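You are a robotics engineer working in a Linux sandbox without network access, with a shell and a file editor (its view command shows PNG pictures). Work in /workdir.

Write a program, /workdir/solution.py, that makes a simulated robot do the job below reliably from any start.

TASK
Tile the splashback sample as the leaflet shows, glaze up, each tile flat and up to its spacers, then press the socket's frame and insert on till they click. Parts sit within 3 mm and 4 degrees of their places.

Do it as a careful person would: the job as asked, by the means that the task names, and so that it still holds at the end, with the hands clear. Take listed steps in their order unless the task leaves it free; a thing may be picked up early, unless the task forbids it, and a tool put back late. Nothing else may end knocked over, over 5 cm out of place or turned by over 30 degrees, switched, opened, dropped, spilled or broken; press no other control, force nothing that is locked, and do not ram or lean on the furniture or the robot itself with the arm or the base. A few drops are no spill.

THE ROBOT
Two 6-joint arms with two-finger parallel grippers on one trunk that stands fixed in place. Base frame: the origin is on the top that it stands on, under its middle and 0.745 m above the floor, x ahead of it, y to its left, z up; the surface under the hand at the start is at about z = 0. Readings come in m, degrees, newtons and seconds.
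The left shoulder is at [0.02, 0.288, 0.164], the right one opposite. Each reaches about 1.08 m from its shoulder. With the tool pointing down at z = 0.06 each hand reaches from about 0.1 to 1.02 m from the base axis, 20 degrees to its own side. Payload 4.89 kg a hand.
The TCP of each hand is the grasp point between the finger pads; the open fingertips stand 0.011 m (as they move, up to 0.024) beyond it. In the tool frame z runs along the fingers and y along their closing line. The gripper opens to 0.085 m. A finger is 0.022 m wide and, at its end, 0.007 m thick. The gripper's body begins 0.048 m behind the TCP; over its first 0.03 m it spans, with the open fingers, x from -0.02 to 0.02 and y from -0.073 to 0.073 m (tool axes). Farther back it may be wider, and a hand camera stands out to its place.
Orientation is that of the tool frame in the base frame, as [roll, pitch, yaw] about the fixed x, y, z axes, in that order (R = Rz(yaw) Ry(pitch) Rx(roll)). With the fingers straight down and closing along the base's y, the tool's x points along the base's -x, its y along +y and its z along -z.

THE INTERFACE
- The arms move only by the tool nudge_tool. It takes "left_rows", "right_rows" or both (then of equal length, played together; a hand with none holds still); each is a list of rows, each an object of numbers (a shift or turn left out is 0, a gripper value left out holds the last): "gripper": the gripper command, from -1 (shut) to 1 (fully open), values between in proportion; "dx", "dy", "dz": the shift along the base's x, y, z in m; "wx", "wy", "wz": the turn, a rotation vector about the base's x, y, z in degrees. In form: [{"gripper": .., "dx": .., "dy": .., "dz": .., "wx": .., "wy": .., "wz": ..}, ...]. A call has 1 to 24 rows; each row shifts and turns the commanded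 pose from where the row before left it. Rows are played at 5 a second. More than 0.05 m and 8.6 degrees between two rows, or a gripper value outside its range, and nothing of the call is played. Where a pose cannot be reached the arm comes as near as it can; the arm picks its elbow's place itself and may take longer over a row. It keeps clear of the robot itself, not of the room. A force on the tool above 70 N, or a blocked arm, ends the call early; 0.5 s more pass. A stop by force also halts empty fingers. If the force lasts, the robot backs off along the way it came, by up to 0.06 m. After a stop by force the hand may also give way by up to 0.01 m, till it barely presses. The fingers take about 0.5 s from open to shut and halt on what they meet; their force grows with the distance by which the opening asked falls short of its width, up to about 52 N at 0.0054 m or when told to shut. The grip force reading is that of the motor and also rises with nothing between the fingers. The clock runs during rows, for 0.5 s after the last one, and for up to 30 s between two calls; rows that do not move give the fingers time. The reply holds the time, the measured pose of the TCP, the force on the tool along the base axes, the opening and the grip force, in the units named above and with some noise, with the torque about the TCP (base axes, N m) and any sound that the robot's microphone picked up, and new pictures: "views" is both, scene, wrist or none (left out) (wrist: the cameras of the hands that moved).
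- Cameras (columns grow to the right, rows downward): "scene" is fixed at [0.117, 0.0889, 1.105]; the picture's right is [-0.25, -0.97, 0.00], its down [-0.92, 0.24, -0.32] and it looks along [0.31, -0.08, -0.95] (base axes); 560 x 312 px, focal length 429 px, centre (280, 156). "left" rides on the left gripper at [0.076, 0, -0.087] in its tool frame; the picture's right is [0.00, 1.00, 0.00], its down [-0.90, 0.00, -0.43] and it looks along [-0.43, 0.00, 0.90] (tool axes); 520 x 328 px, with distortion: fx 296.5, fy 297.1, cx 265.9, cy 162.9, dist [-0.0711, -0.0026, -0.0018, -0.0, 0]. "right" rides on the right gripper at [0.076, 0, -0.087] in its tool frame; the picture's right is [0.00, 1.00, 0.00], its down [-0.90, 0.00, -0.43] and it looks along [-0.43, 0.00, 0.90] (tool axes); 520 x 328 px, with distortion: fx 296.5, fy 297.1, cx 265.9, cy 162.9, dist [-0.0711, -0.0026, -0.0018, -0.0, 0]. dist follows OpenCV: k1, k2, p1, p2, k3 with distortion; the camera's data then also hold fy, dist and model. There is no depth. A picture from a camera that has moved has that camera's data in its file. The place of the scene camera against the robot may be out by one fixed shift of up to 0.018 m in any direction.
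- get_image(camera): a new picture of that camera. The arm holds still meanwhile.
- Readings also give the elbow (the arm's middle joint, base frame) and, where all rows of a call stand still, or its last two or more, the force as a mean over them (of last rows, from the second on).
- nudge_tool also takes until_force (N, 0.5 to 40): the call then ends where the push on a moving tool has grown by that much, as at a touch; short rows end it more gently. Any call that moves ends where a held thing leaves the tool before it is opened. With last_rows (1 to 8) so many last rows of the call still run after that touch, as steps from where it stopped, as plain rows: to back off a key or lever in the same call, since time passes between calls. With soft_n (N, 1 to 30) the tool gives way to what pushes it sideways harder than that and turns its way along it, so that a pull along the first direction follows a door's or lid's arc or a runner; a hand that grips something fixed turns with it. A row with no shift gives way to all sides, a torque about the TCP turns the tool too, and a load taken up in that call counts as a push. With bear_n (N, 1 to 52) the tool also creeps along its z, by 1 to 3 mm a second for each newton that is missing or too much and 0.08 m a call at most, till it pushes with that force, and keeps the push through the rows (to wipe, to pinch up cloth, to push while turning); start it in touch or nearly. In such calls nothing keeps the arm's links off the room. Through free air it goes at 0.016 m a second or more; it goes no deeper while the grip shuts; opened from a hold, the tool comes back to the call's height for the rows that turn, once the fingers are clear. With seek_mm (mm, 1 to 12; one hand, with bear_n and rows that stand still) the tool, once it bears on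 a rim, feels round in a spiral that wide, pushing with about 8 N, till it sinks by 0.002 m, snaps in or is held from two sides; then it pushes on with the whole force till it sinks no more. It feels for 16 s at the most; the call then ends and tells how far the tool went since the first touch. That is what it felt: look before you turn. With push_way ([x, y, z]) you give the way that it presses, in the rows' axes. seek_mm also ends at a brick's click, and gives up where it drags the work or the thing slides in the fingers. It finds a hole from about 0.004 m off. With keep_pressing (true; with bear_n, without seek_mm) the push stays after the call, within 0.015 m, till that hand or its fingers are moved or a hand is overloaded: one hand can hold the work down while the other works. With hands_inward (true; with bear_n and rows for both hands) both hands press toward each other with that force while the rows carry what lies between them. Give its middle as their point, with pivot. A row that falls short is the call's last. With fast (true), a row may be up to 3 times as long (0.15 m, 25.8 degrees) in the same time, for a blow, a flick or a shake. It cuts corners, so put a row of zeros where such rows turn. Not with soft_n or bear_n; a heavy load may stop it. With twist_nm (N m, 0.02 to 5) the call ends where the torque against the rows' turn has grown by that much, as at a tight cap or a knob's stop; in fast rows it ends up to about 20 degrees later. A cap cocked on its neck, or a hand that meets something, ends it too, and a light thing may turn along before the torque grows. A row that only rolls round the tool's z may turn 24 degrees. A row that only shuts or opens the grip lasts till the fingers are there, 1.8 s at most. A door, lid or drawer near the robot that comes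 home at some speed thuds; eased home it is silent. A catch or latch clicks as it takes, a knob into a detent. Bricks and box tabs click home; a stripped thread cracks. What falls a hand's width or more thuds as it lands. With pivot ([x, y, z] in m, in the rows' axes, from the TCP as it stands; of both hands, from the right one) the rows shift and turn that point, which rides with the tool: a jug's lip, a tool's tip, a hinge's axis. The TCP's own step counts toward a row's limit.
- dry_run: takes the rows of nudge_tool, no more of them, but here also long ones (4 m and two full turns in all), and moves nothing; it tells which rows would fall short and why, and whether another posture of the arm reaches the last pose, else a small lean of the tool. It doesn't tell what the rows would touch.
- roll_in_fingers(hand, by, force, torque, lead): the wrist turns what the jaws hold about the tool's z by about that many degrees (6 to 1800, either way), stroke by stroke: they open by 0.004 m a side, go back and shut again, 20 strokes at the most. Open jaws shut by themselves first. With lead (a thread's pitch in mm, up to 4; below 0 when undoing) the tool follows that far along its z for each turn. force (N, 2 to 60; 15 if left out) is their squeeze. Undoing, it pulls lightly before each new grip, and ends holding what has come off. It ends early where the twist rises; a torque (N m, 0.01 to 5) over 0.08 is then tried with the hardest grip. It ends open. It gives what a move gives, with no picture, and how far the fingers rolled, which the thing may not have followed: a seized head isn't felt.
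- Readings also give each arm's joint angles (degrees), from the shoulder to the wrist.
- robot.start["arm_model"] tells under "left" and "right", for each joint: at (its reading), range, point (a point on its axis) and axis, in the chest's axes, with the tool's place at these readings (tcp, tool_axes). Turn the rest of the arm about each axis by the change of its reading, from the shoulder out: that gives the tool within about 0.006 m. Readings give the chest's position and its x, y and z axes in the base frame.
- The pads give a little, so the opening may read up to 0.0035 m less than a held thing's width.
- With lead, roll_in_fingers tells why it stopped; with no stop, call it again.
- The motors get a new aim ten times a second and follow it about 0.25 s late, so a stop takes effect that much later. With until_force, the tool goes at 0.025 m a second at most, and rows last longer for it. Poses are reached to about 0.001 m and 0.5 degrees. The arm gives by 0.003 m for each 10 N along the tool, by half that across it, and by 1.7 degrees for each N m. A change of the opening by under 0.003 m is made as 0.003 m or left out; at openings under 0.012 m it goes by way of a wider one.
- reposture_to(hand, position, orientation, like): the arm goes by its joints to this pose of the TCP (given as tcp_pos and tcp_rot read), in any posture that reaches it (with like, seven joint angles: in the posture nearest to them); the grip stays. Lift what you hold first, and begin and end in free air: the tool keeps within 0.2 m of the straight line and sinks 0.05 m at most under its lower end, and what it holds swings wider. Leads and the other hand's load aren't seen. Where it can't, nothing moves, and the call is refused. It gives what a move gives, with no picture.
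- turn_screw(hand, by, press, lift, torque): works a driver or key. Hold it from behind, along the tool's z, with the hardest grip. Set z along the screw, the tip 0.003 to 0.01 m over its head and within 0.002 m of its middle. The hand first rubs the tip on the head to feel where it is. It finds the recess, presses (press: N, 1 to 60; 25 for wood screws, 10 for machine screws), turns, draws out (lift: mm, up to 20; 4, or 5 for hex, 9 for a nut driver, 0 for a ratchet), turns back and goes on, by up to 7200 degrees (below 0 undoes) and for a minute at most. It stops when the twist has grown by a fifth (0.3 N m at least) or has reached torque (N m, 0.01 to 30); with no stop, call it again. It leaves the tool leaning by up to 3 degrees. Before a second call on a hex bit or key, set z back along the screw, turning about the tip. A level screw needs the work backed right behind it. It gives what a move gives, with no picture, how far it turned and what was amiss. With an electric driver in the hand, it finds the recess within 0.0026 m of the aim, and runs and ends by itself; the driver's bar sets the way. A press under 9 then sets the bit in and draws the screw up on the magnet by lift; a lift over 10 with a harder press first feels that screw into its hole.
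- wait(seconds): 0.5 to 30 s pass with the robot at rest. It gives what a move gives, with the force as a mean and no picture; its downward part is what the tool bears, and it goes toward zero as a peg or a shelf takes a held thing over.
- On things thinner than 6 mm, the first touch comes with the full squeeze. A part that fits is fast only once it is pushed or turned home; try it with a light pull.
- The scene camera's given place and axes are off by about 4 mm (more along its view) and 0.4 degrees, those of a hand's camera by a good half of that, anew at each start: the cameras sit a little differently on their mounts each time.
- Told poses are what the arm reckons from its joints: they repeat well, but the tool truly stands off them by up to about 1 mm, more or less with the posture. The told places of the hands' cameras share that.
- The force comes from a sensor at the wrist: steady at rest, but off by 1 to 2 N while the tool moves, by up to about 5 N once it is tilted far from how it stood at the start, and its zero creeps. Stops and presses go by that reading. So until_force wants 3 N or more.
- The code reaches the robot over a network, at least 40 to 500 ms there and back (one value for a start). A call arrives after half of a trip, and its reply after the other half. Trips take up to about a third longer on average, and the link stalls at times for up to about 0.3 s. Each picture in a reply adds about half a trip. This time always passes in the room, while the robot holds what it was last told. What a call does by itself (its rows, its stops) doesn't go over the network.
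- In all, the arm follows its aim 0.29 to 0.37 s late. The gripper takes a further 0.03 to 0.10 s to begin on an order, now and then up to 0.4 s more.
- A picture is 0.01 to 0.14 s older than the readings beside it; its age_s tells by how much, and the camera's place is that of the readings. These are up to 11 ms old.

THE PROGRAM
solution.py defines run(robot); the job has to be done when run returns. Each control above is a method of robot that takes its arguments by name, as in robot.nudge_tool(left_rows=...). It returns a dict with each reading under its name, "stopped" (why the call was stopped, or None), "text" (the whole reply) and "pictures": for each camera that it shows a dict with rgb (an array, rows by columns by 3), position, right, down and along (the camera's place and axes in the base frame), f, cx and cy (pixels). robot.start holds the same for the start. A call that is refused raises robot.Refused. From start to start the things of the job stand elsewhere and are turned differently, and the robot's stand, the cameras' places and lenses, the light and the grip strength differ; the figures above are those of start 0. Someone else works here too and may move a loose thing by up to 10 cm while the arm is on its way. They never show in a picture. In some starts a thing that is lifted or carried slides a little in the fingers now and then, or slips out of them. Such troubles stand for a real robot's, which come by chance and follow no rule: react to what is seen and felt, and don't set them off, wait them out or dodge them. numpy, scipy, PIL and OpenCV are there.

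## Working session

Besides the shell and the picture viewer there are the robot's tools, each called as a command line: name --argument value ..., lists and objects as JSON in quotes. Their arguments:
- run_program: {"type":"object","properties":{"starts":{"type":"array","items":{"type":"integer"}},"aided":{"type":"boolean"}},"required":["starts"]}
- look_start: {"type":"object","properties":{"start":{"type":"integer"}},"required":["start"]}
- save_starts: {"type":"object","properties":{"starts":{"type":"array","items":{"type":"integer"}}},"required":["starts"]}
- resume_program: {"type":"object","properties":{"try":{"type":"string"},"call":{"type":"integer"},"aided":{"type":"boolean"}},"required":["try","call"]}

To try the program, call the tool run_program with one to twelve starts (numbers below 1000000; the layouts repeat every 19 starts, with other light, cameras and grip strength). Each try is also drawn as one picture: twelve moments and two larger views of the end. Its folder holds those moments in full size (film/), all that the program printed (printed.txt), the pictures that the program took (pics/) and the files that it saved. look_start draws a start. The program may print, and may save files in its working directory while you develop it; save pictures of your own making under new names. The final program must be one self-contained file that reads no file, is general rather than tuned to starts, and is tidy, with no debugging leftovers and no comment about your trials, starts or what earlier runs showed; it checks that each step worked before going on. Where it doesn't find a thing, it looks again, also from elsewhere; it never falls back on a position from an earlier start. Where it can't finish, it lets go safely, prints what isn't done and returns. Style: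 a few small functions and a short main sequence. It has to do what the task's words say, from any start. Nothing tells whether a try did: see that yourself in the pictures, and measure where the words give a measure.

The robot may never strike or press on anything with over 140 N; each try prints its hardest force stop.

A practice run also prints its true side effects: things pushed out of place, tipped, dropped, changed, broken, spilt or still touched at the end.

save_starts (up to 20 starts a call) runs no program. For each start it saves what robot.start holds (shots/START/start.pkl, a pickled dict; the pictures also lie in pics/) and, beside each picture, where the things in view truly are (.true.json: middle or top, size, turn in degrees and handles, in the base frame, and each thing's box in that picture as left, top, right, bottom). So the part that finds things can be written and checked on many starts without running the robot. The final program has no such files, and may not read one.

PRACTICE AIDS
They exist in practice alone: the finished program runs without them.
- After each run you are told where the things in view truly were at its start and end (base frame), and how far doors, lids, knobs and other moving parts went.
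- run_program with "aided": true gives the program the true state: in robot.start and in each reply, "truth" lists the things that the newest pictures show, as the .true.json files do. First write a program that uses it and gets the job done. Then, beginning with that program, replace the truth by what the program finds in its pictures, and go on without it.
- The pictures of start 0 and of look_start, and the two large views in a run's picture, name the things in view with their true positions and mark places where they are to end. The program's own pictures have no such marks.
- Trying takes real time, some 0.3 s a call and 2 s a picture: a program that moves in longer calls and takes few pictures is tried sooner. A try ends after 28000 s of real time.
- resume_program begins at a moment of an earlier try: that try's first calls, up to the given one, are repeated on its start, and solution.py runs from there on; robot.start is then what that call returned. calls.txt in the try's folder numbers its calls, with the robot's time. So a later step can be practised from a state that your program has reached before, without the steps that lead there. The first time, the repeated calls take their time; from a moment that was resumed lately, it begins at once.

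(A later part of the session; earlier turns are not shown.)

```bash
cd /workdir; sed -n 1,520p main.py
```

```text
"""Tile the splashback sample as its leaflet shows, then click the socket on.

Lengths are in mm, angles in degrees, and poses are 4x4 matrices. A part's frame lies in the
middle of its top face. The wall's lies on its adhesive bed, x away from the robot, y to the left.
"""
from collections import namedtuple
from copy import copy
from itertools import product

import cv2
import numpy as np
from numpy.linalg import inv, norm
from scipy.spatial.transform import Rotation


class Setback(Exception):
    """A step did not work out."""


# ---------------------------------------------------------------- geometry

def pose(shift=(0, 0, 0), turn=(0, 0, 0)):
    matrix = np.eye(4)
    matrix[:3, :3] = Rotation.from_rotvec(turn, degrees=True).as_matrix()
    matrix[:3, 3] = shift
    return matrix


def level(x, y, z, yaw=0):
    return pose((x, y, z), (0, 0, yaw))


def downward(x, y, z, yaw, lean=0):
    """A hand pointing down. At yaw 0 it closes along y, and it leans about its closing line."""
    return level(x, y, z, yaw) @ pose(turn=(0, 180 - lean, 0))


def raised(at, by):
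    return level(0, 0, by) @ at


def turn_of(at):
    return Rotation.from_matrix(at[:3, :3]).as_rotvec(degrees=True)


def tilt_of(at):
    return np.degrees(np.arccos(np.clip(at[2, 2], -1, 1)))


def levelled(at):
    return level(*at[:3, 3], np.degrees(np.arctan2(at[1, 0] - at[0, 1], at[0, 0] + at[1, 1])))


def apply(at, points):
    return np.asarray(points, float) @ at[:3, :3].T + at[:3, 3]


def distance(a, b):
    return norm(a[:3, 3] - b[:3, 3])


def apart(a, b):
    """The distance as seen from above."""
    return norm(a[:2, 3] - b[:2, 3])


def angle(a, b):
    return norm(turn_of(inv(a) @ b))


def near(a, b, mm, degrees):
    return distance(a, b) < mm and angle(a, b) < degrees


def loop(corners, z=0):
    return [(x, y, z) for x, y in corners + corners[:1]]


def rectangle(half_x, half_y, z=0):
    return loop([(-half_x, -half_y), (half_x, -half_y), (half_x, half_y), (-half_x, half_y)], z)


# ---------------------------------------------------------------- the kit and the gripper

class Shape:
    """Edges to look for in pictures; outlines run with the material on their left."""

    def __init__(self, lines, height=8, colour=None, symmetry=1, grips=(), rest=(0, 30), skirt=0,
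                 plain=0, spacing=2):
        self.lines = [np.array(line, float) for line in lines]
        self.height, self.colour, self.symmetry = height, colour, symmetry
        self.grips, self.rest, self.skirt, self.plain = grips, rest, skirt, plain
        sides = [(a, b, norm(b - a)) for line in self.lines for a, b in zip(line, line[1:])]
        samples = [(a + (b - a) * share, (b - a) / length, number if length > 15 else -1)
                   for number, (a, b, length) in enumerate(sides)
                   for share in np.linspace(0, 1, int(length / spacing) + 2)[1:-1]]
        self.points, self.along, self.side = map(np.array, zip(*samples))
        self.inward = np.cross((0, 0, 1), self.along)
        self.half = np.abs(self.lines[0]).max(0)[:2]
        insets = [(depth, self.points + depth * self.inward) for depth in range(5, 25, 3)]
        self.face = np.vstack([ring[norm(ring[:, None] - self.points, axis=2).min(1) > depth - 1]
                               for depth, ring in insets])

    def silhouette(self, view, at):
        """The outline's points; where the camera sees a side face, those of its lower edge."""
        eye = apply(inv(at), view.camera[:3, 3])
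        showing = (((self.points - eye) * self.inward).sum(1) > 0) & (self.side >= 0)
        return self.points - np.outer(showing, (0, 0, self.skirt))

    def contrast(self, inside, outside):
        """How much of an edge lies between the colours; out of glare, a glaze ends with its hue."""
        change = inside - outside
        if self.colour not in (green, teal):
            return norm(change, axis=-1)
        fading = self.colour(*np.moveaxis(change, -1, 0) - change.mean(-1))
        glare = np.clip(inside.min(-1) / 400 - 0.35, 0, 1)
        return np.maximum(fading + glare * norm(change, axis=-1), 0)

    def twins(self, at):
        """The poses in which the part looks and fits the same."""
        return [at @ level(0, 0, 0, 360 * k / self.symmetry) for k in range(self.symmetry)]

    def nearest_twin(self, at, to):
        return min(self.twins(at), key=lambda twin: angle(twin, to))


def green(r, g, b):
    return g - 0.75 * r - 0.35 * b


def teal(r, g, b):
    return b - 1.2 * r


def pale(r, g, b):
    return np.min([g - 45, 4 * g - 3 * r, 5 * r - 4 * g, 2 * b - g], 0)


def across(offsets, x=0, width=50, bite=7.7):
    return [Grip(x, y, 90, width, bite) for y in offsets]


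Grip = namedtuple("Grip", "x y yaw width bite")
Step = namedtuple("Step", "name part place slide clicks proud", defaults=(0, False, 2.5))
Found = namedtuple("Found", "part at score")
Plan = namedtuple("Plan", "cost key room width opening grasp place")

BOX = level(-24.5, 0, 12)
RECESS = loop([(19.7 * np.cos(a), -19.7 * np.sin(a)) for a in np.radians(range(0, 360, 9))])
TRIM, TRIMS = Shape([rectangle(80, 1.5)], 9), (level(0, 156.5, 9), level(0, -156.5, 9))
WALL = Shape([rectangle(92, 165), apply(BOX, rectangle(28, 28)), apply(BOX, rectangle(25, 25)[::-1])],
             colour=pale, symmetry=4)
LEFT_CUT = Shape([loop([(-25, -47), (5, -47), (5, -75), (25, -75), (25, 75), (-25, 75)], -1)],
                 colour=green, grips=across([-3]) + across([20, -22, 40], bite=4))
RIGHT_CUT = Shape([loop([(-25, -75), (25, -75), (25, 75), (5, 75), (5, 47), (-25, 47)], -1)],
                  colour=green, grips=across([3]) + across([-20, 22, -40], bite=4))
NOTCHED = Shape([loop([(-25, -75), (25, -75), (25, -30), (-1, -30), (-1, 30), (25, 30), (25, 75),
                       (-25, 75)], -1)],
                colour=teal, grips=across([0, 12, -12], -13, 24) + across([45, -45]), rest=(-13, 30))
WHOLE = Shape([rectangle(25, 75, -1)], colour=teal, symmetry=2, plain=0.1,
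              grips=across([0, 18, -18, 40, -40]))
HALF = Shape([rectangle(25, 37, -1)], colour=pale, symmetry=2, plain=0.4,
             grips=across([0, 12, -12, 24, -24]))
FRAME = Shape([rectangle(40.2, 40.2), rectangle(29, 29)[::-1]], 10, pale, 4,
              [Grip(0, 0, yaw, 81, 9) for yaw in (0, 90)], rest=(0, 63), skirt=8, plain=0.4)
INSERT = Shape([rectangle(28, 28), RECESS], 29, pale, 2,
               [Grip(0, 0, yaw, 56, 9) for yaw in (90, 0)], rest=(0, 39), skirt=8)

# What stands in the hand's way, as top faces with their half sizes: round the robot, and round the wall.
BENCH_SOLIDS = [(np.eye(4), (2000, 2000)), (level(0, 0, 125), (85, 45)), (level(0, 0, 1100), (40, 40))]
BOARD = level(-43, 0, -47)
BATTENS = ((90, 275), (90, 360), (5, 255), (5, 356), (-80, 228), (-80, 272), (-80, 338), (-80, 382))
SPACERS = ((26.5, 45), (26.5, 125), (-26.5, 52), (-26.5, 95), (-26.5, 130))
KIT_SOLIDS = [(BOARD, (155, 450)), (BOARD @ level(-115, -60, 22), (33, 33)),
              *((BOARD @ level(x, side * y, 7), (14, 5)) for x, y in BATTENS for side in (1, -1)),
              (np.eye(4), WALL.half), (BOX, (28, 28)), *((at, (80, 3)) for at in TRIMS),
              *((level(x, side * y, 4), (2, 6)) for x, y in SPACERS for side in (1, -1))]

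# The leaflet's steps. An outer tile is laid a finger's thickness off its place and slid home.
STEPS = (
    Step("left corner cut tile", LEFT_CUT, level(0, 76.6, 8)),
    Step("right corner cut tile", RIGHT_CUT, level(0, -76.6, 8)),
    Step("notched tile", NOTCHED, level(-53, 0, 8), -13),
    Step("whole tile", WHOLE, level(53, 0, 8), 13),
    Step("back left half tile", HALF, level(53, 114.7, 8), 13),
    Step("front left half tile", HALF, level(-53, 114.7, 8), -13),
    Step("back right half tile", HALF, level(53, -114.7, 8), 13),
    Step("front right half tile", HALF, level(-53, -114.7, 8), -13),
    Step("socket frame", FRAME, raised(BOX, 6), clicks=True, proud=3),
    Step("socket insert", INSERT, raised(BOX, 9), clicks=True, proud=10),
)

OPEN = 85.3
CAMERA = np.array([76, 0, -87])
PADS = Shape([[(x, side * (OPEN / 2 + y), z) for x, y, z in line] for side in (1, -1) for line in (
    [(-11, 0, -24), (-11, 0, 9)], [(-9, 0, 10.7), (9, 0, 10.7)],
    [(9.3, 0.5, 10.7), (9.3, 6.5, 10.7)], [(11, 1.5, -26.8), (11, 7, -26.8)])], spacing=1)


def fingertip(gap):
    """How far the fingertips stand beyond the TCP; they swing on links of 57 mm."""
    return np.sqrt(57.15 ** 2 - (gap / 2 - 5.3) ** 2) - 32.7


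def finger(gap, side):
    """Points on one finger and its knuckle, in the tool frame."""
    profile = ((0, 7, 11), (5, 8, 11), (9, 11, 11), (20, 13, 11), (34, 15, 11), (41, 22, 14),
               (48, 31, 20), (60, 31, 20))
    return np.array([(across * half_width, side * (gap / 2 + out * thick), fingertip(gap) - up)
                     for up, thick, half_width in profile
                     for across in (-1, -0.5, 0, 0.5, 1) for out in (0, 0.5, 1)])


def hand_points(gap):
    """Points on the fingers and under the camera."""
    camera = CAMERA + list(product((-30, 0, 30), (-25, 0, 25), [15]))
    return np.vstack([finger(gap, 1), finger(gap, -1), camera])


# ---------------------------------------------------------------- seeing

class View:
    """A hand camera's picture, with a mask of what the hand leaves in sight."""

    def __init__(self, picture, correction=np.eye(4)):
        self.rgb = cv2.GaussianBlur(np.float32(picture["rgb"]), (0, 0), 0.7)
        self.slope = norm(np.dstack(np.gradient(self.rgb, axis=(0, 1))), axis=2)
        self.blown = cv2.erode(np.float32(self.rgb.min(2) > 240), np.ones((3, 3)))
        self.clear = np.pad(np.ones(np.subtract(self.rgb.shape[:2], 8), np.float32), 4)
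        self.focal = np.array([picture["f"], picture.get("fy", picture["f"])])
        self.centre = np.array([picture["cx"], picture["cy"]])
        self.lens = picture.get("dist", np.zeros(5))
        axes = [picture[name] for name in ("right", "down", "along")]
        told = np.column_stack(axes + [np.multiply(picture["position"], 1000)])
        self.camera = correction @ np.vstack([told, (0, 0, 0, 1)])

    def project(self, points):
        local = apply(inv(self.camera), points)
        x, y = (np.clip(local[..., k] / np.maximum(local[..., 2], 1), -1.3, 1.3) for k in (0, 1))
        k1, k2, p1, p2, k3 = self.lens
        r2 = x * x + y * y
        bend = 1 + r2 * (k1 + r2 * (k2 + r2 * k3))
        u = x * bend + 2 * p1 * x * y + p2 * (r2 + 2 * x * x)
        v = y * bend + 2 * p2 * x * y + p1 * (r2 + 2 * y * y)
        return np.stack([u, v], -1) * self.focal + self.centre

    def read(self, image, points):
        """The image's values at those of the points that are in sight."""
        pixels = self.project(points)
        return sample(image, pixels)[sample(self.clear, pixels) > 0.5]

    def hide(self, points):
        hull = cv2.convexHull(np.int32(self.project(points)))
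        cv2.fillConvexPoly(self.clear, hull, 0)
        cv2.polylines(self.clear, [hull], True, 0, 5)

    def without(self, part, at):
        """This view with the part masked out."""
        view, mask = copy(self), np.zeros_like(self.clear)
        for depth in np.linspace(0, part.height, 5):
            face = [np.int32(self.project(apply(at, line - (0, 0, depth)))) for line in part.lines]
            cv2.fillPoly(mask, face if part is FRAME else face[:1], 1)
        view.clear = self.clear * (1 - cv2.dilate(mask, np.ones((7, 7))))
        return view


def sample(image, pixels):
    pixels = np.float32(pixels)
    grid = pixels.reshape(len(pixels), -1, 2)
    return cv2.remap(image, grid, None, cv2.INTER_LINEAR).reshape(pixels.shape[:-1] + image.shape[2:])


def scan_edges(view, shape, at, points, reach):
    """For each outline point: its pixel, its normal, and the offset of the edge seen (or inf)."""
    pixels = view.project(apply(at, points))
    along = view.project(apply(at, points + shape.along)) - pixels
    along /= norm(along, axis=1, keepdims=True) + 1e-9
    normals = along[:, ::-1] * (-1, 1)
    offsets = np.arange(-reach - 1, reach + 1.1, 0.5)
    scans = pixels[:, None] + offsets[:, None] * normals[:, None]
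    profile = np.mean([sample(view.rgb, scans + k * along[:, None]) for k in (-1.5, 0, 1.5)], 0)
    slope = shape.contrast(profile[:, :-2], profile[:, 2:])
    before, middle, after = slope[:, :-2], slope[:, 1:-1], slope[:, 2:]
    peaks = (middle >= before) & (middle > after) & (middle > 2.5)
    exact = offsets[2:-2] + (after - before) / np.maximum(2 * middle - before - after, 1e-3) / 4
    best = np.argmax(peaks * middle * np.exp(-(offsets[2:-2] / reach) ** 2), 1)
    seen = peaks.any(1) & (sample(view.clear, pixels) > 0.5)
    return pixels, normals, np.where(seen, exact[np.arange(len(best)), best], np.inf)


def find_edges(view, shape, at, reach):
    """Scan the outline. A side face shows by either of its edges, so wide scans leave it out."""
    pixels, normals, offsets = scan_edges(view, shape, at, shape.points, reach)
    if shape.skirt:
        lower, _, lower_offsets = scan_edges(view, shape, at, shape.silhouette(view, at), reach)
        offsets = np.where(np.abs(lower_offsets) < np.abs(offsets), lower_offsets, offsets)
        offsets[(np.abs(((lower - pixels) * normals).sum(1)) > 1.5) & (reach > 2)] = np.inf
    return pixels, normals, offsets


def fit(view, shape, guess, slack, reaches=(8, 5, 3, 2, 2)):
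    """The pose near the guess that lays the shape on the picture's edges.

    slack says how uncertain the guess is in its three shifts and three turns.
    """
    def moved(change):
        return guess @ pose(change[:3], change[3:])

    change, prior = np.zeros(6), np.diag(1 / np.square(slack))
    for reach in reaches:
        pixels, normals, offsets = find_edges(view, shape, moved(change), reach)
        nudged = [view.project(apply(moved(change + e), shape.points)) for e in 0.1 * np.eye(6)]
        seen = np.isfinite(offsets)
        slopes, offsets = 10 * ((nudged - pixels) * normals).sum(2).T[seen], offsets[seen]
        step = np.zeros(6)
        for scale in np.multiply(reach, (1, 0.5, 0.3, 0.3)):
            weighted = slopes.T / (1 + ((offsets - slopes @ step) / scale) ** 2) ** 2
            step = np.linalg.solve(weighted @ slopes + prior, weighted @ offsets - prior @ change)
        change += step
    return moved(change)


def sharpness(view, shape, at, shifts=np.zeros((1, 3))):
    """How sharp the edges under the outline are, for each of its shifts."""
    def under(image, points):
        return sample(image, view.project(apply(at, shifts[:, None] + points)))

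    if shape.colour in (green, teal):
        inset = shape.inward * distance(at, view.camera) / view.focal[0]
        edges = shape.contrast(under(view.rgb, shape.points + inset), under(view.rgb, shape.points - inset))
    else:
        edges = under(view.slope, shape.points)
    if shape.skirt:
        edges = np.maximum(edges, under(view.slope, shape.silhouette(view, at)))
    return (np.sqrt(edges) * under(view.clear, shape.points)).mean(1)


def best_shift(view, shape, guess, spans, step=0.7):
    """The guess, shifted within these spans to where its outline lies on the sharpest edges."""
    shifts = np.array(list(product(*(np.arange(-span, span + 0.1, step) for span in spans))))
    return guess @ pose(shifts[sharpness(view, shape, guess, shifts).argmax()])


def support(view, shape, at, in_sight=0.4):
    """The share of the outline in sight that lies on edges, less if a whole side is missing."""
    pixels, _, offsets = find_edges(view, shape, at, 2)
    visible = sample(view.clear, pixels) > 0.5
    if visible.mean() < in_sight:
        return 0
    hit = np.clip(1.7 - np.abs(offsets), 0.6 * sample(view.blown, pixels), 1)
    sides = [hit[visible & (shape.side == number)] for number in np.unique(shape.side)]
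    missing = sum(len(side) > 5 and side.mean() < 0.3 for side in sides)
    return hit[visible].mean() - 0.08 * missing


def outline_matches(view, part, plane, cell=2.5):
    """Poses in the plane at which the picture's edges run like the part's outline."""
    drop = view.camera[2, 3] - plane[2, 3]
    middle = apply(inv(plane), view.camera[:3, 3] - view.camera[:3, 2] * drop / view.camera[2, 2])
    radius = int(norm(part.half) / cell) + 2
    xs, ys = (c + np.arange(-0.6 * drop - 100, 0.6 * drop + 100, cell) for c in middle[:2])
    grid = apply(plane, np.stack(np.broadcast_arrays(xs[:, None], ys, 0), -1))
    pixels = view.project(grid)
    along_x, along_y = np.gradient(cv2.GaussianBlur(sample(view.rgb, pixels), (0, 0), 0.8), axis=(0, 1))
    field = ((along_x + 1j * along_y) ** 2).sum(2)
    field *= sample(view.clear, pixels) * (np.abs(grid[..., 2] - 50) < 80) / (np.abs(field) + 100)
    field = np.float32(np.dstack([field.real, field.imag]))
    best = np.zeros(np.subtract(field.shape[:2], 2 * radius))
    yaws = np.zeros_like(best)
    for yaw in np.arange(-180 / part.symmetry, 180 / part.symmetry, 130 / radius):
        turn = level(0, 0, 0, yaw)
        i, j, _ = np.int32(np.round(apply(turn, part.points) / cell) + radius).T
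        nx, ny, _ = apply(turn, part.inward).T
        template = np.zeros((2 * radius + 1, 2 * radius + 1, 2), np.float32)
        np.add.at(template, (i, j), np.c_[nx * nx - ny * ny, 2 * nx * ny] / len(i))
        score = cv2.matchTemplate(field, template, cv2.TM_CCORR)
        yaws[score > best] = yaw
        best = np.maximum(best, score)
    peaks = np.argwhere((best == cv2.dilate(best, np.ones((11, 11)))) & (best > 0.4))
    peaks = sorted(map(tuple, peaks), key=lambda peak: -best[peak])[:12]
    return [plane @ level(xs[i + radius], ys[j + radius], 0, yaws[i, j]) for i, j in peaks]


def has_colour(view, part, at):
    """Whether the face has the part's colour, glare aside; a pale one is no darker than all round it."""
    colours = view.read(view.rgb, apply(at, part.face)).T
    if part.colour is pale:
        around = sample(view.rgb, view.project(apply(at, part.points - 4 * part.inward)))
        bright = colours.mean(0) > 0.7 * np.percentile(around.mean(1), 30)
        return np.sum(bright & (pale(*colours) > 0)) > 0.6 * len(bright)
    own, other = part.colour(*colours), (teal if part.colour is green else green)(*colours)
    return np.sum(own > other.clip(0)) > max(0.2 * len(own), np.sum(other > own.clip(0)))


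def mottle(view, part, at):
    """The sharpest edges on the face against the faintest ones on the outline."""
    pixels = view.project(apply(at, [part.points, part.silhouette(view, at)]))
    outline = sample(view.slope + 255 * view.blown, pixels).max(0)[sample(view.clear, pixels[0]) > 0.5]
    face = view.read(view.slope, apply(at, part.face))
    return np.percentile(face, 97) / (np.percentile(outline, 12) + 0.1)


def likeness(view, part, at, in_sight=0.4):
    """The outline's support if the face has the part's colour, less if it ought to be plainer."""
    share = support(view, part, at, in_sight)
    return share - part.plain * mottle(view, part, at) if share and has_colour(view, part, at) else 0


def align_pin_holes(view, at):
    """The insert's pose with its y through the two dark pin holes; None if there are none."""
    def paleness(option):
        patches = [[(x, y + dy, -7) for x in range(-4, 5) for dy in range(-4, 5)] for y in (-9.5, 9.5)]
        grey = sample(view.rgb, view.project(apply(option, patches))).mean(2)
        return (grey.min(1) / (np.percentile(grey, 75) + 1)).max()

    at = min((at, at @ level(0, 0, 0, 90)), key=paleness)
    return at if paleness(at) < 0.82 else None


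def detect(view, part, plane, in_sight=0.8):
    """Every such part in the picture that lies face up with its top near the plane."""
    found = []
    for guess in outline_matches(view, part, plane):
        if not has_colour(view, part, guess):
            continue
        free = fit(view, part, guess, (10, 10, 15, 6, 6, 4), (8, 6, 4, 3, 2, 2))
        flat = fit(view, part, levelled(free), (6, 6, 10, 0.01, 0.01, 2), (4, 3, 2, 2))
        doubt = 0.05 if tilt_of(free) < max(distance(free, view.camera) / 50, 3) else 0
        at = free if support(view, part, free) - doubt > support(view, part, flat) else flat
        share = likeness(view, part, at, in_sight)
        if part is INSERT:
            at = align_pin_holes(view, at)
        if share > 0.75 and at is not None and -15 < at[2, 3] - part.height < 90:
            found.append(Found(part, at, share - distance(at, view.camera) / 3000))
    return found


def find_near(view, part, place):
    """The part's pose, if it lies flat on this place or not far off it; else None."""
    guesses = [twin for at in outline_matches(view, part, place) for twin in part.twins(at)]
    guesses = [best_shift(view, part, guess, (2.1, 3.5, 0))
               for guess in [place] + guesses if near(guess, place, 25, 20)]
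    fits = [fit(view, part, guess, (2, 2, 0.5, 0.5, 0.5, 3), (3, 2, 2)) for guess in guesses]
    at = max(fits, key=lambda at: likeness(view, part, at))
    return at if likeness(view, part, at) > 0.7 else None


# ---------------------------------------------------------------- one arm

class Arm:
    def __init__(self, robot, name, side):
        self.robot, self.name, self.side = robot, name, side
        self.foot = level(60, 420 * side, 0)
        self.mount, self.clicked = np.eye(4), False
        self.reply = robot.wait(seconds=0.5)
        self.swing = [self.foot @ level(0, 0, 0, turn * side)
                      @ downward(400, -134 * side, 330, -40 * side) for turn in range(0, 161, 32)]

    @property
    def at(self):
        turn = Rotation.from_euler("xyz", self.reply[self.name + "_tcp_rot"], degrees=True)
        return pose(np.multiply(self.reply[self.name + "_tcp_pos"], 1000), turn.as_rotvec(degrees=True))

    @property
    def gap(self):
        return 1000 * self.reply[self.name + "_finger_gap"]

    def holds(self):
        return self.gap > 5 and self.reply[self.name + "_grasp_force"] > 15

    @staticmethod
    def row(shift=(0, 0, 0), turn=(0, 0, 0)):
        values = np.r_[np.divide(shift, 1000), turn].tolist()
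        return dict(zip(("dx", "dy", "dz", "wx", "wy", "wz"), values))

    def rows(self, goals, mm=40, degrees=8):
        """Rows along straight lines through the goals; the wrist turns by way of its middle."""
        middle, path = downward(0, 0, 0, -40 * self.side), [self.at]
        for goal in goals:
            ends = [np.r_[at[:3, 3], turn_of(at @ inv(middle))] for at in (path[-1], goal)]
            span = ends[1] - ends[0]
            count = int(max(norm(span[:3]) / mm, norm(span[3:]) / degrees)) + 1
            path += [pose(v[:3], v[3:]) @ middle for v in np.linspace(*ends, count + 1)[1:]]
        return [self.row(b[:3, 3] - a[:3, 3], turn_of(b @ inv(a))) for a, b in zip(path, path[1:])]

    def play(self, rows, **options):
        """Play the rows; False if something stopped them."""
        for first in range(0, len(rows), 24):
            self.reply = self.robot.nudge_tool(**{self.name + "_rows": rows[first:first + 24]}, **options)
            self.clicked |= any(sound in str(self.reply.get("heard")) for sound in ("snap", "click"))
            if self.reply["stopped"]:
                return False
        return True

    def reaches(self, *goals):
        rows = self.rows(goals, mm=1000, degrees=45)
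        return "every row is in reach" in self.robot.dry_run(**{self.name + "_rows": rows})["text"]

    def go(self, *goals):
        if not self.play(self.rows(goals) + [self.row()]) or not near(self.at, goals[-1], 5, 3):
            raise Setback(self.reply["stopped"] or f"the {self.name} hand fell short of its goal")

    def go_over(self, goal):
        """Go to the goal from above, if the arm is long enough for that."""
        over = raised(goal, min(apart(goal, self.at), 50))
        self.go(over if self.reaches(over) else goal, goal)

    def settle(self, goal):
        """Go to the goal and take up what error is left."""
        self.go(goal)
        for _ in range(4):
            shift, turn = goal[:3, 3] - self.at[:3, 3], turn_of(goal @ inv(self.at))
            shift, turn = shift * (np.abs(shift) > 0.5), turn * (np.abs(turn) > 0.3)
            if not shift.any() and not turn.any():
                return
            self.play([self.row(0.5 * shift, 0.5 * turn), self.row()])

    def shift(self, way, pace=20, **options):
        count = int(norm(way) / pace) + 1
        return self.play([self.row(np.divide(way, count))] * count, **options)
```

```bash
cd /workdir; sed -n 521,1100p main.py
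```

```text
    def rise(self, by):
        """Go up; a call that is cut short as the fingers come off something is carried on."""
        height = self.at[2, 3] + by
        for _ in range(3):
            if self.shift((0, 0, height - self.at[2, 3])):
                return

    def feel(self, way, pace=1.2, force=4):
        """Move until the hand or its load touches something; True if it did."""
        return not self.shift(way, pace, until_force=force)

    def rub(self, goal, force):
        """Move sideways to the goal while bearing down."""
        rows = self.rows([raised(goal, self.at[2, 3] - goal[2, 3])], mm=1.2, degrees=1)
        self.play([self.row()] * 2 + rows + [self.row()] * 2, bear_n=force)

    def jaws(self, gap):
        self.play([{"gripper": float(np.clip(gap / 42.5 - 1, -1, 1))}, self.row()])

    def picture(self):
        return self.robot.get_image(camera=self.name)["pictures"][self.name]

    def look(self):
        view = View(self.picture(), self.at @ self.mount @ inv(self.at))
        for side in (1, -1):
            view.hide(apply(self.at, finger(self.gap, side)))
        return view

    def calibrate(self):
        """Find how the camera sits from the open pads; averaging blurs what lies behind them."""
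        self.jaws(OPEN)
        pictures = []
        for k in range(6):
            self.go(downward(400 - 15 * k, (300 - 30 * k) * self.side, 300, -60 * self.side))
            pictures.append(self.picture())
            if len(pictures) < 3:
                continue
            view = View({**pictures[-1], "rgb": np.mean([p["rgb"] for p in pictures], 0)})
            guess = best_shift(view, PADS, self.at, (7, 7, 7))
            pads = fit(view, PADS, guess, (3, 3, 3, 0.2, 0.2, 0.2), (3, 2, 2))
            if support(view, PADS, pads) > 0.8:
                self.mount = inv(pads) @ self.at
                return
        raise Setback(f"the {self.name} camera does not make out its fingers")

    def park(self):
        """Swing round to the back, so that the other arm has the whole bench."""
        self.go(*self.swing)

    def unpark(self):
        self.go(*self.swing[::-1])


# ---------------------------------------------------------------- what is where

class Bench:
    def __init__(self, robot):
        self.arm, self.idle = Arm(robot, "left", 1), Arm(robot, "right", -1)
        self.wall = None
        self.loose, self.laid, self.done, self.failed_grasps = [], {}, [], []

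    @property
    def to_do(self):
        return STEPS[len(self.done):]

    def prepare(self):
        self.idle.calibrate()
        self.idle.park()
        self.arm.calibrate()
        for attempt in range(3):
            self.survey(attempt)
            if self.wall is not None:
                return self.inspect()
        raise Setback("the sample wall is not to be seen")

    def swap_arms(self):
        self.arm.park()
        self.arm, self.idle = self.idle, self.arm
        self.arm.unpark()
        self.inspect()

    def survey(self, attempt, slopes=()):
        """Look over the bench for the wall and the loose parts; each attempt looks from elsewhere."""
        x, shift, yaw, lean = ((340, 0, 90, -15), (330, -60, 60, -5), (400, 30, 20, -20))[attempt % 3]
        arm, views = self.arm, []
        arm.jaws(OPEN)
        for y in (350, 200, 50, -100, -250):
            spot = downward(x, (y + shift) * arm.side, 320, -yaw * arm.side, lean)
            if arm.reaches(spot):
                arm.go(spot)
                views.append(arm.look())
        walls = [found for view in views for found in detect(view, WALL, level(0, 0, 56), in_sight=0.6)]
        if walls:
            self.wall = levelled(max(walls, key=lambda found: found.score).at)
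        if self.wall is not None:
            self.find_loose(views, slopes)

    def search(self, attempt):
        """Survey the bench for a lost part, which may lean on the wall's front or ends."""
        edges = ((180, (92, 0, 0)), (90, (160, 0, 8)), (-90, (160, 0, 8)))
        self.survey(attempt, [self.wall @ level(0, 0, 0, yaw) @ pose(edge, (0, tilt, 0)) @ level(30, 0, 8)
                              for yaw, edge in edges for tilt in (25, 43, 60)])

    def over_wall(self, at):
        return (np.abs(apply(inv(self.wall), at[:3, 3])[:2]) < WALL.half - 5).all()

    def find_loose(self, views, slopes):
        """Note and give the likeliest sightings of the parts that are still to be laid.

        The part that is next in turn is also sought on the given slopes.
        """
        def merit(one):
            laid = min([distance(one.at, self.wall @ step.place) for step in self.done] + [np.inf])
            buried = self.over_wall(one.at) and one.at[2, 3] < self.wall[2, 3]
            afloat = self.clearance(apply(one.at, one.part.points - (0, 0, one.part.height))) > 40
            return 0 if buried or afloat or laid < 5 else one.score - 0.2 * (laid < 25)

        wanted, seen = [step.part for step in self.to_do], []
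        sought = [*product(set(wanted), (level(0, 0, 22), level(0, 0, 64))), *product(wanted[:1], slopes)]
        found = [one for view in views for part, plane in sought for one in detect(view, part, plane)]
        for one in sorted(filter(merit, found), key=merit, reverse=True):
            alike = sum(other.part is one.part for other in seen)
            if alike < wanted.count(one.part) and all(apart(one.at, other.at) > 35 for other in seen):
                seen.append(one)
        for one in seen:
            self.forget(one.at)
        self.loose += seen
        return seen

    def forget(self, at):
        self.loose = [one for one in self.loose if apart(one.at, at) > 35]

    def see_wall(self, view, span):
        """The wall's pose in this view; None if it is not within the span of where it was."""
        standing = [(step.part, step.place) for step in self.done if step.clicks]
        for part, place in standing + [(TRIM, place) for place in TRIMS]:
            view = view.without(part, self.wall @ place)
        guess = best_shift(view, WALL, self.wall, (span, span, 0))
        slack = max(span / 3, 0.5)
        at = fit(view, WALL, guess, (1.5, 1.5, slack, 0.01, 0.01, slack), (3, 2, 2))
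        return levelled(at) if support(view, WALL, at, in_sight=0.1) > 0.55 else None

    def measure(self, view, wall, step):
        """Note where the step's part lies on the wall, if it is near its place."""
        if not step.clicks:
            view = view.without(FRAME, wall @ raised(BOX, 6))
        at = find_near(view, step.part, wall @ step.place)
        self.laid.pop(step.name, None)
        if at is not None:
            self.laid[step.name] = inv(wall) @ at

    def inspect(self):
        """Look at the whole wall to see what lies on it, then at its box from close by to aim."""
        arm = self.arm
        for attempt in range(4):
            arm.go(self.wall @ downward(-15 - 15 * attempt, 50 * arm.side, 205, -90 * arm.side, -10))
            arm.jaws(OPEN)
            view = arm.look()
            wall = self.see_wall(view, span=7)
            if wall is not None:
                break
            self.survey(attempt)
        else:
            raise Setback("the sample wall is not to be seen")
        self.wall = wall
        for step in STEPS[:len(self.done) + 1]:
            self.measure(view, wall, step)
        arm.go(wall @ downward(-15, -30 * arm.side, 75, -90 * arm.side))
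        closer = self.see_wall(arm.look(), span=2.1)
        self.wall = wall if closer is None else closer

    def seems_off(self, step):
        """Whether the part was last seen off its place; a margin is kept while tiles are being laid."""
        at = self.laid.get(step.name, step.place)
        mm, degrees = (3, 4) if any(other.clicks for other in self.done) else (2, 2.5)
        return apart(at, step.place) > mm or angle(at, step.place) > degrees

    def is_off(self, step):
        """Whether the tile still seems off its place when seen from straight above."""
        if self.seems_off(step) or step.name not in self.laid:
            camera = self.wall @ step.place @ downward(0, 0, 190, -90 * self.arm.side, -25)
            self.arm.go(camera @ pose(-CAMERA))
            view = self.arm.look()
            wall = self.see_wall(view, span=0)
            self.measure(view, self.wall if wall is None else wall, step)
        return self.seems_off(step)

    def lying_ready(self, step):
        """The part's pose, if it can be slid or pressed home from where it lies; else None."""
        at = self.laid.get(step.name)
        if at is None or angle(at, step.place) > 6 or step.clicks and self.seems_off(step):
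            return None
        return self.wall @ at

    def clearance(self, points):
        """How far the points stay from everything known."""
        solids = BENCH_SOLIDS + [(self.wall @ top, half) for top, half in KIT_SOLIDS]
        solids += [(self.wall @ step.place, step.part.half) for step in self.done]
        solids += [(one.at, one.part.half) for one in self.loose]
        local = [(apply(inv(top), points), half) for top, half in solids]
        return min(np.maximum((np.abs(p[:, :2]) - half).max(1), 2 * p[:, 2] + 6).min() for p, half in local)

    def headroom(self, hand, part):
        """How far that pose of the hand has to be raised for the part to pass over the wall."""
        return max(self.wall[2, 3] + 42 + part.height - hand[2, 3], 15)

    def carrying(self, hand, part):
        return raised(hand, self.headroom(hand, part))

    def hovering(self, at, grasp, part):
        """The hand drawn back from this grasp to where its camera takes in the whole part."""
        back = max(self.headroom(at @ grasp, part), 50)
        return at @ grasp @ level(inv(grasp)[0, 3] + max(part.half[1] - 60, 0), 0, -back)


# ---------------------------------------------------------------- picking up

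def grasp_options(bench, step, at):
    """The ways for the working arm to take the part, best first; a grasp is hand in part frame."""
    easy, options = downward(0, 0, 0, -70 * bench.arm.side), []
    for (rank, grip), flip, lean, spare in product(enumerate(step.part.grips), (0, 180), (0, 18, -18), (9, 4)):
        corner, opening = 10 * abs(np.sin(np.radians(lean))), min(grip.width + spare, OPEN)
        grasp = (downward(grip.x, grip.y, corner - grip.bite, grip.yaw + flip, lean)
                 @ level(0, 0, -fingertip(grip.width)))
        room, slant = bench.clearance(apply(at @ grasp, hand_points(opening))), 180 - tilt_of(at @ grasp)
        place = min(step.part.twins(level(step.slide, 0, 0) @ step.place),
                    key=lambda twin: angle(easy, twin @ grasp))
        twist = angle(easy, at @ grasp) + angle(easy, place @ grasp)
        key = (step.name, rank, lean)
        cost = (3 * max(4 - min(room, spare / 2), 0) + 20 * (room < 0) + 2 * rank + abs(lean) / 3
                + twist / 90 + max(slant - 35, 0) + 5 * bench.failed_grasps.count(key))
        if slant < 56 and grip.bite - corner > 2:
            options.append(Plan(cost, key, room, grip.width, opening, grasp, place))
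    return sorted(options, key=lambda plan: plan.cost)


def plan_grasp(bench, step, at):
    """Choose an arm and a grasp with which both the part and its place are in reach."""
    def awkwardness(arm):
        return distance(arm.foot, at) + 1000 * (distance(arm.foot, at) < 262)

    for swap in (awkwardness(bench.idle) < awkwardness(bench.arm) - 250, True):
        if swap:
            bench.swap_arms()
        for plan in grasp_options(bench, step, at):
            take, put = at @ plan.grasp, bench.wall @ plan.place @ plan.grasp
            over_take, over_put = (bench.carrying(hand, step.part) for hand in (take, put))
            if bench.arm.reaches(bench.hovering(at, plan.grasp, step.part), take, over_take, over_put, put):
                return plan
    raise Setback("no hand can get at it")


def approach(bench, step):
    """Bring the open hand over the nearest such part, looking again until it lies as expected."""
    expected = bench.wall @ step.place
    for _ in range(6):
        matching = [one.at for one in bench.loose if one.part is step.part]
        if not matching:
            break
        expected = min(matching, key=lambda at: distance(at, expected))
        bench.forget(expected)
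        plan = plan_grasp(bench, step, expected)
        bench.arm.go_over(bench.hovering(expected, plan.grasp, step.part))
        slopes = [expected @ pose(turn=(x, y, 0)) for x, y in ((0, 0), (20, 0), (-20, 0), (0, 20), (0, -20))]
        for one in bench.find_loose([bench.arm.look()], slopes):
            twin = one.part.nearest_twin(one.at, expected)
            if one.part is step.part and near(twin, expected, 3, 4):
                bench.forget(twin)
                return plan, twin
    raise Setback("it is not to be seen")


def make_room(bench, step, at):
    """Slide the part to the nearest spot where the fingers fit round it; False if there is none."""
    part = step.part
    underside = apply(at, part.points + 2 * part.inward - (0, 0, part.height - 0.5))
    for length, heading in product((12, 25, 45), (0, 180, 90, 270, 45, 135, 225, 315)):
        way = length * (levelled(at) @ level(0, 0, 0, heading))[:3, 0]
        swept, to = np.vstack([underside + share * way for share in (0.25, 0.5, 0.75, 1)]), pose(way) @ at
        if (bench.over_wall(to) == bench.over_wall(at) and bench.clearance(swept) > 0
                and any(plan.room > 3 for plan in grasp_options(bench, step, to))):
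            drag(bench.arm, part, at, [to])
            bench.arm.jaws(OPEN)
            bench.loose.append(Found(part, to, 1))
            return True
    return False


def pick(bench, step):
    """Take the part and lift it; gives the plan by which it is held."""
    plan, at = approach(bench, step)
    if plan.room < 0.5 and make_room(bench, step, at):
        plan, at = approach(bench, step)
    arm = bench.arm
    arm.jaws(plan.opening)
    arm.go(at @ plan.grasp @ level(0, 0, -50))
    bench.failed_grasps.append(plan.key)
    if arm.feel(34 * arm.at[:3, 2], pace=5, force=6):
        raise Setback("the hand met something on its way down")
    view = arm.look()
    at = fit(view, step.part, at, (2, 2, 2, 0.1, 0.1, 2))
    if likeness(view, step.part, at) < 0.6:
        bench.failed_grasps.pop()
        raise Setback("it is no longer where it was seen")
    arm.settle(at @ plan.grasp @ level(0, 0, -16))
    arm.feel(16 * arm.at[:3, 2], pace=2, force=5)
    if distance(arm.at, at @ plan.grasp) > 3:
        raise Setback("the fingers did not get round it")
    arm.jaws(plan.width - 8)
    if abs(arm.gap - plan.width) > 4:
        raise Setback("the fingers did not close on it")
    bench.failed_grasps.clear()
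    if not arm.shift((0, 0, 15), pace=4):
        raise Setback(arm.reply["stopped"])
    arm.go(bench.carrying(arm.at, step.part), bench.carrying(levelled(at) @ plan.grasp, step.part))
    return plan


# ---------------------------------------------------------------- putting in place

def see_held(arm, part, grasp):
    """Measure how the part sits in the fingers, where it can slide and swivel between the pads."""
    view, expected = arm.look(), arm.at @ inv(grasp)

    def fitted(guess, swivel):
        slack = np.abs(grasp[:3, :3]) @ np.array([(3, 0.5, 1.5), (0.1, swivel, 0.5)]).T
        return fit(view, part, guess, slack.T.ravel())

    at = max((fitted(arm.at @ pose((slid, 0, 0), (0, swivel, 0)) @ inv(grasp), 2)
              for swivel in (0, 6, -6) for slid in (0, 2, -2, 4, -4, 7, -7, 10, -10)),
             key=lambda at: sharpness(view, part, at)[0] * (1 - angle(at, expected) / 200))
    if not arm.holds():
        raise Setback("it slipped out of the fingers")
    if support(view, part, at) < 0.55:
        return grasp
    if near(at, expected, 15, 2.2):
        at = fitted(level(*at[:3, 3] - expected[:3, 3]) @ expected, 0.02)
    return inv(at) @ arm.at


def lower(arm, goal, proud):
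    """Lower the hand to the goal; if its load lands on an edge, rub it about till it drops in."""
    arm.settle(raised(goal, arm.at[2, 3] - goal[2, 3]))
    arm.feel((0, 0, goal[2, 3] - arm.at[2, 3] - 3))
    for x, y in ((1.5, 0), (-1.5, 0), (0, 1.5), (0, -1.5), (0, 0)):
        if arm.holds() and arm.at[2, 3] - goal[2, 3] > proud:
            arm.rub(level(x, y, 0) @ goal, force=4)
    if not arm.holds():
        raise Setback("it slipped out of the fingers")
    return arm.at[2, 3] - goal[2, 3] <= proud


def lay(bench, step, plan):
    """Lower the part onto its place and let go once it is down; gives where it then lies."""
    arm, place, grasp = bench.arm, bench.wall @ plan.place, plan.grasp
    for _ in range(3):
        arm.go(bench.carrying(place @ grasp, step.part))
        grasp = see_held(arm, step.part, grasp)
        if lower(arm, place @ grasp, step.proud):
            at = arm.at @ inv(grasp)
            arm.jaws(plan.width + 4)
            arm.rise(20)
            return at
    raise Setback("it does not go down into its place")


def rest_on(arm, part, at):
    """Set both fingertips lightly on the part; gives the hand's pose in the part's frame."""
    x, gap = part.rest
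    arm.jaws(gap)
    hands = [twin @ downward(x, 0, fingertip(gap), yaw) for twin in part.twins(at) for yaw in (0, 180)]
    hand = min(hands, key=lambda hand: angle(downward(0, 0, 0, -55 * arm.side), hand))
    arm.go(raised(hand, max(arm.at[2, 3] - hand[2, 3], 15)))
    arm.settle(raised(hand, 15))
    if not arm.feel((0, 0, -22), pace=1.5):
        raise Setback("the fingers do not find it")
    return inv(at) @ arm.at


def drag(arm, part, at, stations):
    """Slide the part through these poses under two fingertips; gives the height of its top."""
    hold = rest_on(arm, part, at)
    for station in stations + stations[-1:]:
        arm.rub(station @ hold, force=6)
    top = arm.at[2, 3] - fingertip(arm.gap)
    arm.rise(20)
    return top


def slide_home(bench, step, at):
    """Bed the tile and slide it up to its spacers."""
    home = step.part.nearest_twin(bench.wall @ step.place, at)
    stations = [pose(x * bench.wall[:3, 0]) @ home for x in (step.slide, -step.slide / 10)]
    if abs(drag(bench.arm, step.part, levelled(at), stations) - home[2, 3]) > 1.8:
        raise Setback("it does not lie flat")


def press_home(bench, step, at):
    """Press on the part, harder each time, until it clicks."""
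    arm = bench.arm
    arm.clicked = False
    seat = (bench.wall @ step.place)[2, 3]
    rest_on(arm, step.part, raised(levelled(at), seat + 2 - at[2, 3]))
    for force in range(14, 51, 6):
        if not arm.clicked:
            arm.play([arm.row()] * 6, bear_n=force)
    arm.rise(30)
    if not arm.clicked:
        raise Setback("it did not click")


def let_go(arm):
    """Set down whatever is in the hand, open it and rise clear."""
    if arm.holds():
        arm.feel((0, 0, -arm.at[2, 3]), pace=3)
    if arm.gap > 5:
        arm.jaws(arm.gap + 5)
    arm.rise(max(220 - arm.at[2, 3], 0))


def install(bench, step):
    """Do one of the leaflet's steps; after a setback, look round and try again."""
    at, pushes = None, 0
    for attempt in range(12):
        try:
            if at is None:
                pushes = 0
                if attempt:
                    bench.search(attempt - 1)
                at = lay(bench, step, pick(bench, step))
            pushes += 1
            (press_home if step.clicks else slide_home)(bench, step, at)
            bench.inspect()
            if step.clicks or not bench.is_off(step):
                return
        except Setback as setback:
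            print(f"{step.name}: {setback}")
            let_go(bench.arm)
            bench.inspect()
        # A part that lies ready is pushed home; if that fails twice, it is picked up again.
        at = bench.lying_ready(step) if pushes < 2 else None
    raise Setback(f"gave up on the {step.name}")


def shifted_tiles(bench):
    return [step for step in bench.done if not step.clicks and bench.seems_off(step)]


def straighten(bench):
    """Slide back any tile that the later work has shifted, unless the frame holds it down."""
    for step in filter(bench.is_off, shifted_tiles(bench)):
        if step.part is NOTCHED and bench.done[-1].clicks:
            continue
        try:
            slide_home(bench, step._replace(slide=step.slide / 4), bench.wall @ bench.laid[step.name])
        except Setback as setback:
            print(f"{step.name}: {setback}")
            let_go(bench.arm)
        bench.inspect()
        bench.is_off(step)


def run(robot):
    bench = Bench(robot)
    try:
        bench.prepare()
        for step in STEPS:
            install(bench, step)
            bench.done.append(step)
            straighten(bench)
    except (Setback, robot.Refused) as trouble:
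        print(f"Stopped: {trouble}")
    let_go(bench.arm)
    amiss = [step.name for step in (*shifted_tiles(bench), *bench.to_do)]
    print("Not done: " + ", ".join(amiss) if amiss else "The sample is tiled and the socket is on.")
```

```bash
cd /workdir; awk 'length>100 {print FILENAME":"FNR": "length}' main.py; python3 -m pyflakes main.py 2>&1 | head; cat dbg.py; cat inj.py; cat ed.py; ls runs | tail -30
```

```text
main.py:151: 102
main.py:159: 101
main.py:169: 105
main.py:170: 103
main.py:270: 102
main.py:330: 108
main.py:364: 104
main.py:385: 105
main.py:398: 103
main.py:406: 101
main.py:412: 103
main.py:462: 104
main.py:489: 106
main.py:490: 101
main.py:604: 102
main.py:605: 102
main.py:613: 104
main.py:622: 106
main.py:640: 106
main.py:641: 102
main.py:644: 102
main.py:677: 101
main.py:694: 104
main.py:722: 108
main.py:742: 111
main.py:746: 105
main.py:769: 108
main.py:785: 109
main.py:800: 106
main.py:892: 103
main.py:976: 102
python3.13: No module named pyflakes


# ======== development logging
import pickle as _pk, time as _time, sys as _sys
np.set_printoptions(precision=1, suppress=True, linewidth=200)
_log=open('log.txt','w'); _S={'truth':[], 'n':0}
def _p(*a): print(*a,file=_log,flush=True)
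_N={id(globals()[k]):k for k in 'WALL LEFT_CUT RIGHT_CUT NOTCHED WHOLE HALF FRAME INSERT PADS'.split()}
def _f(T): return ' '.join(f'{v:.1f}' for v in T[:3,3])+' / '+' '.join(f'{v:.1f}' for v in turn_of(T))
class _R:
    def __init__(s,r): s.r=r; s.Refused=r.Refused; s.start=r.start; s.last={}
    def __getattr__(s,k):
        def f(**kw):
            r=getattr(s.r,k)(**kw); _S['n']+=1
            fr=_sys._getframe(1); st=[]
            while fr and len(st)<5: st.append(fr.f_code.co_name); fr=fr.f_back
            who='<'.join(x for x in st if x not in('play','w','run','_run','install','shift','_lk','_see','_inspect','_survey','picture','prepare'))
            h='left' if 'left_rows' in kw else 'right'
            if k=='nudge_tool':
                ex={a:b for a,b in r.items() if not a.startswith(('left_','right_','chest')) and 'allow' not in a and 'stopped' not in a and 'so far' not in a and a not in('time','text','pictures','stopped','truth')}
                _p(f"#{_S['n']} t{r['time']} {who} {h[0]}{len(kw[h+'_rows'])}",{a:b for a,b in kw.items() if 'rows' not in a} or '',np.array(r[h+'_tcp_pos'])*1000,np.array(r[h+'_tcp_rot']),'F',np.array(r[h+'_force']),'g',round(r[h+'_finger_gap']*1000,1),r[h+'_grasp_force'],('STOP '+r['stopped'][11:120].replace('the force on the tool changed by as much as was asked; the commanded pose now lies on','touch')) if r['stopped'] else '',ex or '')
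            elif k=='dry_run': _p(f"#{_S['n']} dry {h[0]}",r['text'][:110].replace('\n','|'))
            else: _p(f"#{_S['n']} {k} {who}")
            if k=='get_image':
                _S['pic']=list(r['pictures'].values())[0]
                if 'truth' in r:
                    _S['truth']=r['truth']
                    for t in r['truth']:
                        key=(t['name'],tuple(t['centre']),t['yaw'],t['tilt'])
                        if key not in s.last: s.last[key]=1; _p('   TRUE',*key)
            return r
        return f
_look=Arm.look
def _lk(s):
    v=_look(s); _pk.dump(dict(pic={**_S['pic'],'rgb':cv2.imencode('.png',_S['pic']['rgb'])[1]},at=s.at,mount=s.mount,gap=s.gap,truth=_S['truth']),open(f"v{_S['n']:04d}.pkl",'wb')); return v
Arm.look=_lk
_sup=support
def support(view,shape,at,*a,**k):
    r=_sup(view,shape,at,*a,**k); c=_sys._getframe(1).f_code.co_name
    if c=='likeness': c=_sys._getframe(2).f_code.co_name+'<'+_sys._getframe(3).f_code.co_name
    if ('detect' not in c and 'lambda' not in c and 'placing' not in c) or (r>0.6 and 'approach' in c): _p(f'   see {c} {_N.get(id(shape))} {r:.2f} at',_f(at))
    return r
_insp=Bench.inspect
def _inspect(s):
    _insp(s); _p('  CHECK',len(s.done),' | '.join(f'{i}: '+(_f(inv(t.place)@s.laid[t.name]) if s.laid.get(t.name) is not None else 'unseen') for i,t in enumerate(STEPS[:len(s.done)+1])))
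Bench.inspect=_inspect
_ms=Bench.measure
def _measure(s,view,w,t):
    _ms(s,view,w,t)
    if _sys._getframe(1).f_code.co_name=='is_off': _p('  CLOSE',t.name,_f(inv(t.place)@s.laid[t.name]) if t.name in s.laid else 'unseen')
Bench.measure=_measure
_sh=see_held
def _see(arm,part,grasp):
    r=_sh(arm,part,grasp); _p('  HELD',_N[id(part)],_f(inv(_S['b'].wall)@arm.at@inv(r)),'slid',_f(grasp@inv(r))); return r
see_held=_see
_pg=plan_grasp
def plan_grasp(bench,*a,**k):
    _p('  TARGET',_f(a[1])); r=_pg(bench,*a,**k); _p('  PLAN',bench.arm.name,r.key,round(r.cost,1),round(r.room,1),r.opening,'at',_f(a[1])); return r
_sv=Bench.survey
def _survey(s,*a):
    _S['b']=s; _sv(s,*a)
    for o in s.loose: _p('  LOOSE',_N[id(o.part)],round(o.score,2),_f(o.at))
Bench.survey=_survey
_print=print
def print(*a,**k):
    _print(*a,**k)
    if 'file' not in k: _print('PRINT',*a,file=_log,flush=True)
_run=run
def run(robot):
    t=_time.process_time(); _run(_R(robot)); _p('cpu',_time.process_time()-t)


# ======== test of the recovery: open the hand on purpose somewhere on the way
_lay = lay
def lay(bench, step, plan):
    if 'rng' not in _S: _S['rng'] = np.random.default_rng(int(abs(bench.arm.mount[0, 3]) * 1e5)); _S['dropped'] = set()
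    if step.name not in _S['dropped']:
        _S['dropped'].add(step.name)
        arm = bench.arm
        rows = arm.rows([bench.carrying(bench.wall @ plan.place @ plan.grasp, step.part)])
        k = int(_S['rng'].integers(1, max(len(rows) - 1, 2)))
        first = _S['rng'].uniform(0.2, 1)
        rows = [{a: b * first for a, b in rows[0].items()}] + rows[1:k + 2]
        rows[k]['gripper'] = float(np.clip((plan.width + 6) / 42.5 - 1, -1, 1))
        arm.play(rows + [arm.row()] * 2)
        _p('  DROP', step.name)
        raise Setback('x')
    return _lay(bench, step, plan)
def print(*a, **k):
    if 'file' in k: return _print(*a, **k)
    _print('PRINT', *a, file=_log, flush=True)
    if str(a[0]).startswith(('Not done', 'The sample')): _print(*a)
s=open('main.py').read()
def sub(a,b,new):
    global s
    assert s.count(a)==1,(s.count(a),a)
    i=s.index(a); j=s.index(b,i) if b else len(s); s=s[:i]+new+s[j:]
def rep(a,b):
    global s
    assert a in s,a; s=s.replace(a,b)
def save():
    compile(s,'main','exec'); open('main.py','w').write(s); open('solution.py','w').write(s+open('dbg.py').read())
018_start52
018_start55
019_start3
019_start40
019_start46
019_start55
020_start0
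020_start3
020_start40
020_start42
020_start51
020_start55
021_start100
021_start101
021_start102
021_start103
021_start104
021_start105
021_start106
021_start107
022_start102
022_start108
022_start109
022_start110
022_start111
022_start112
022_start113
022_start114
022_start115
022_start116
```

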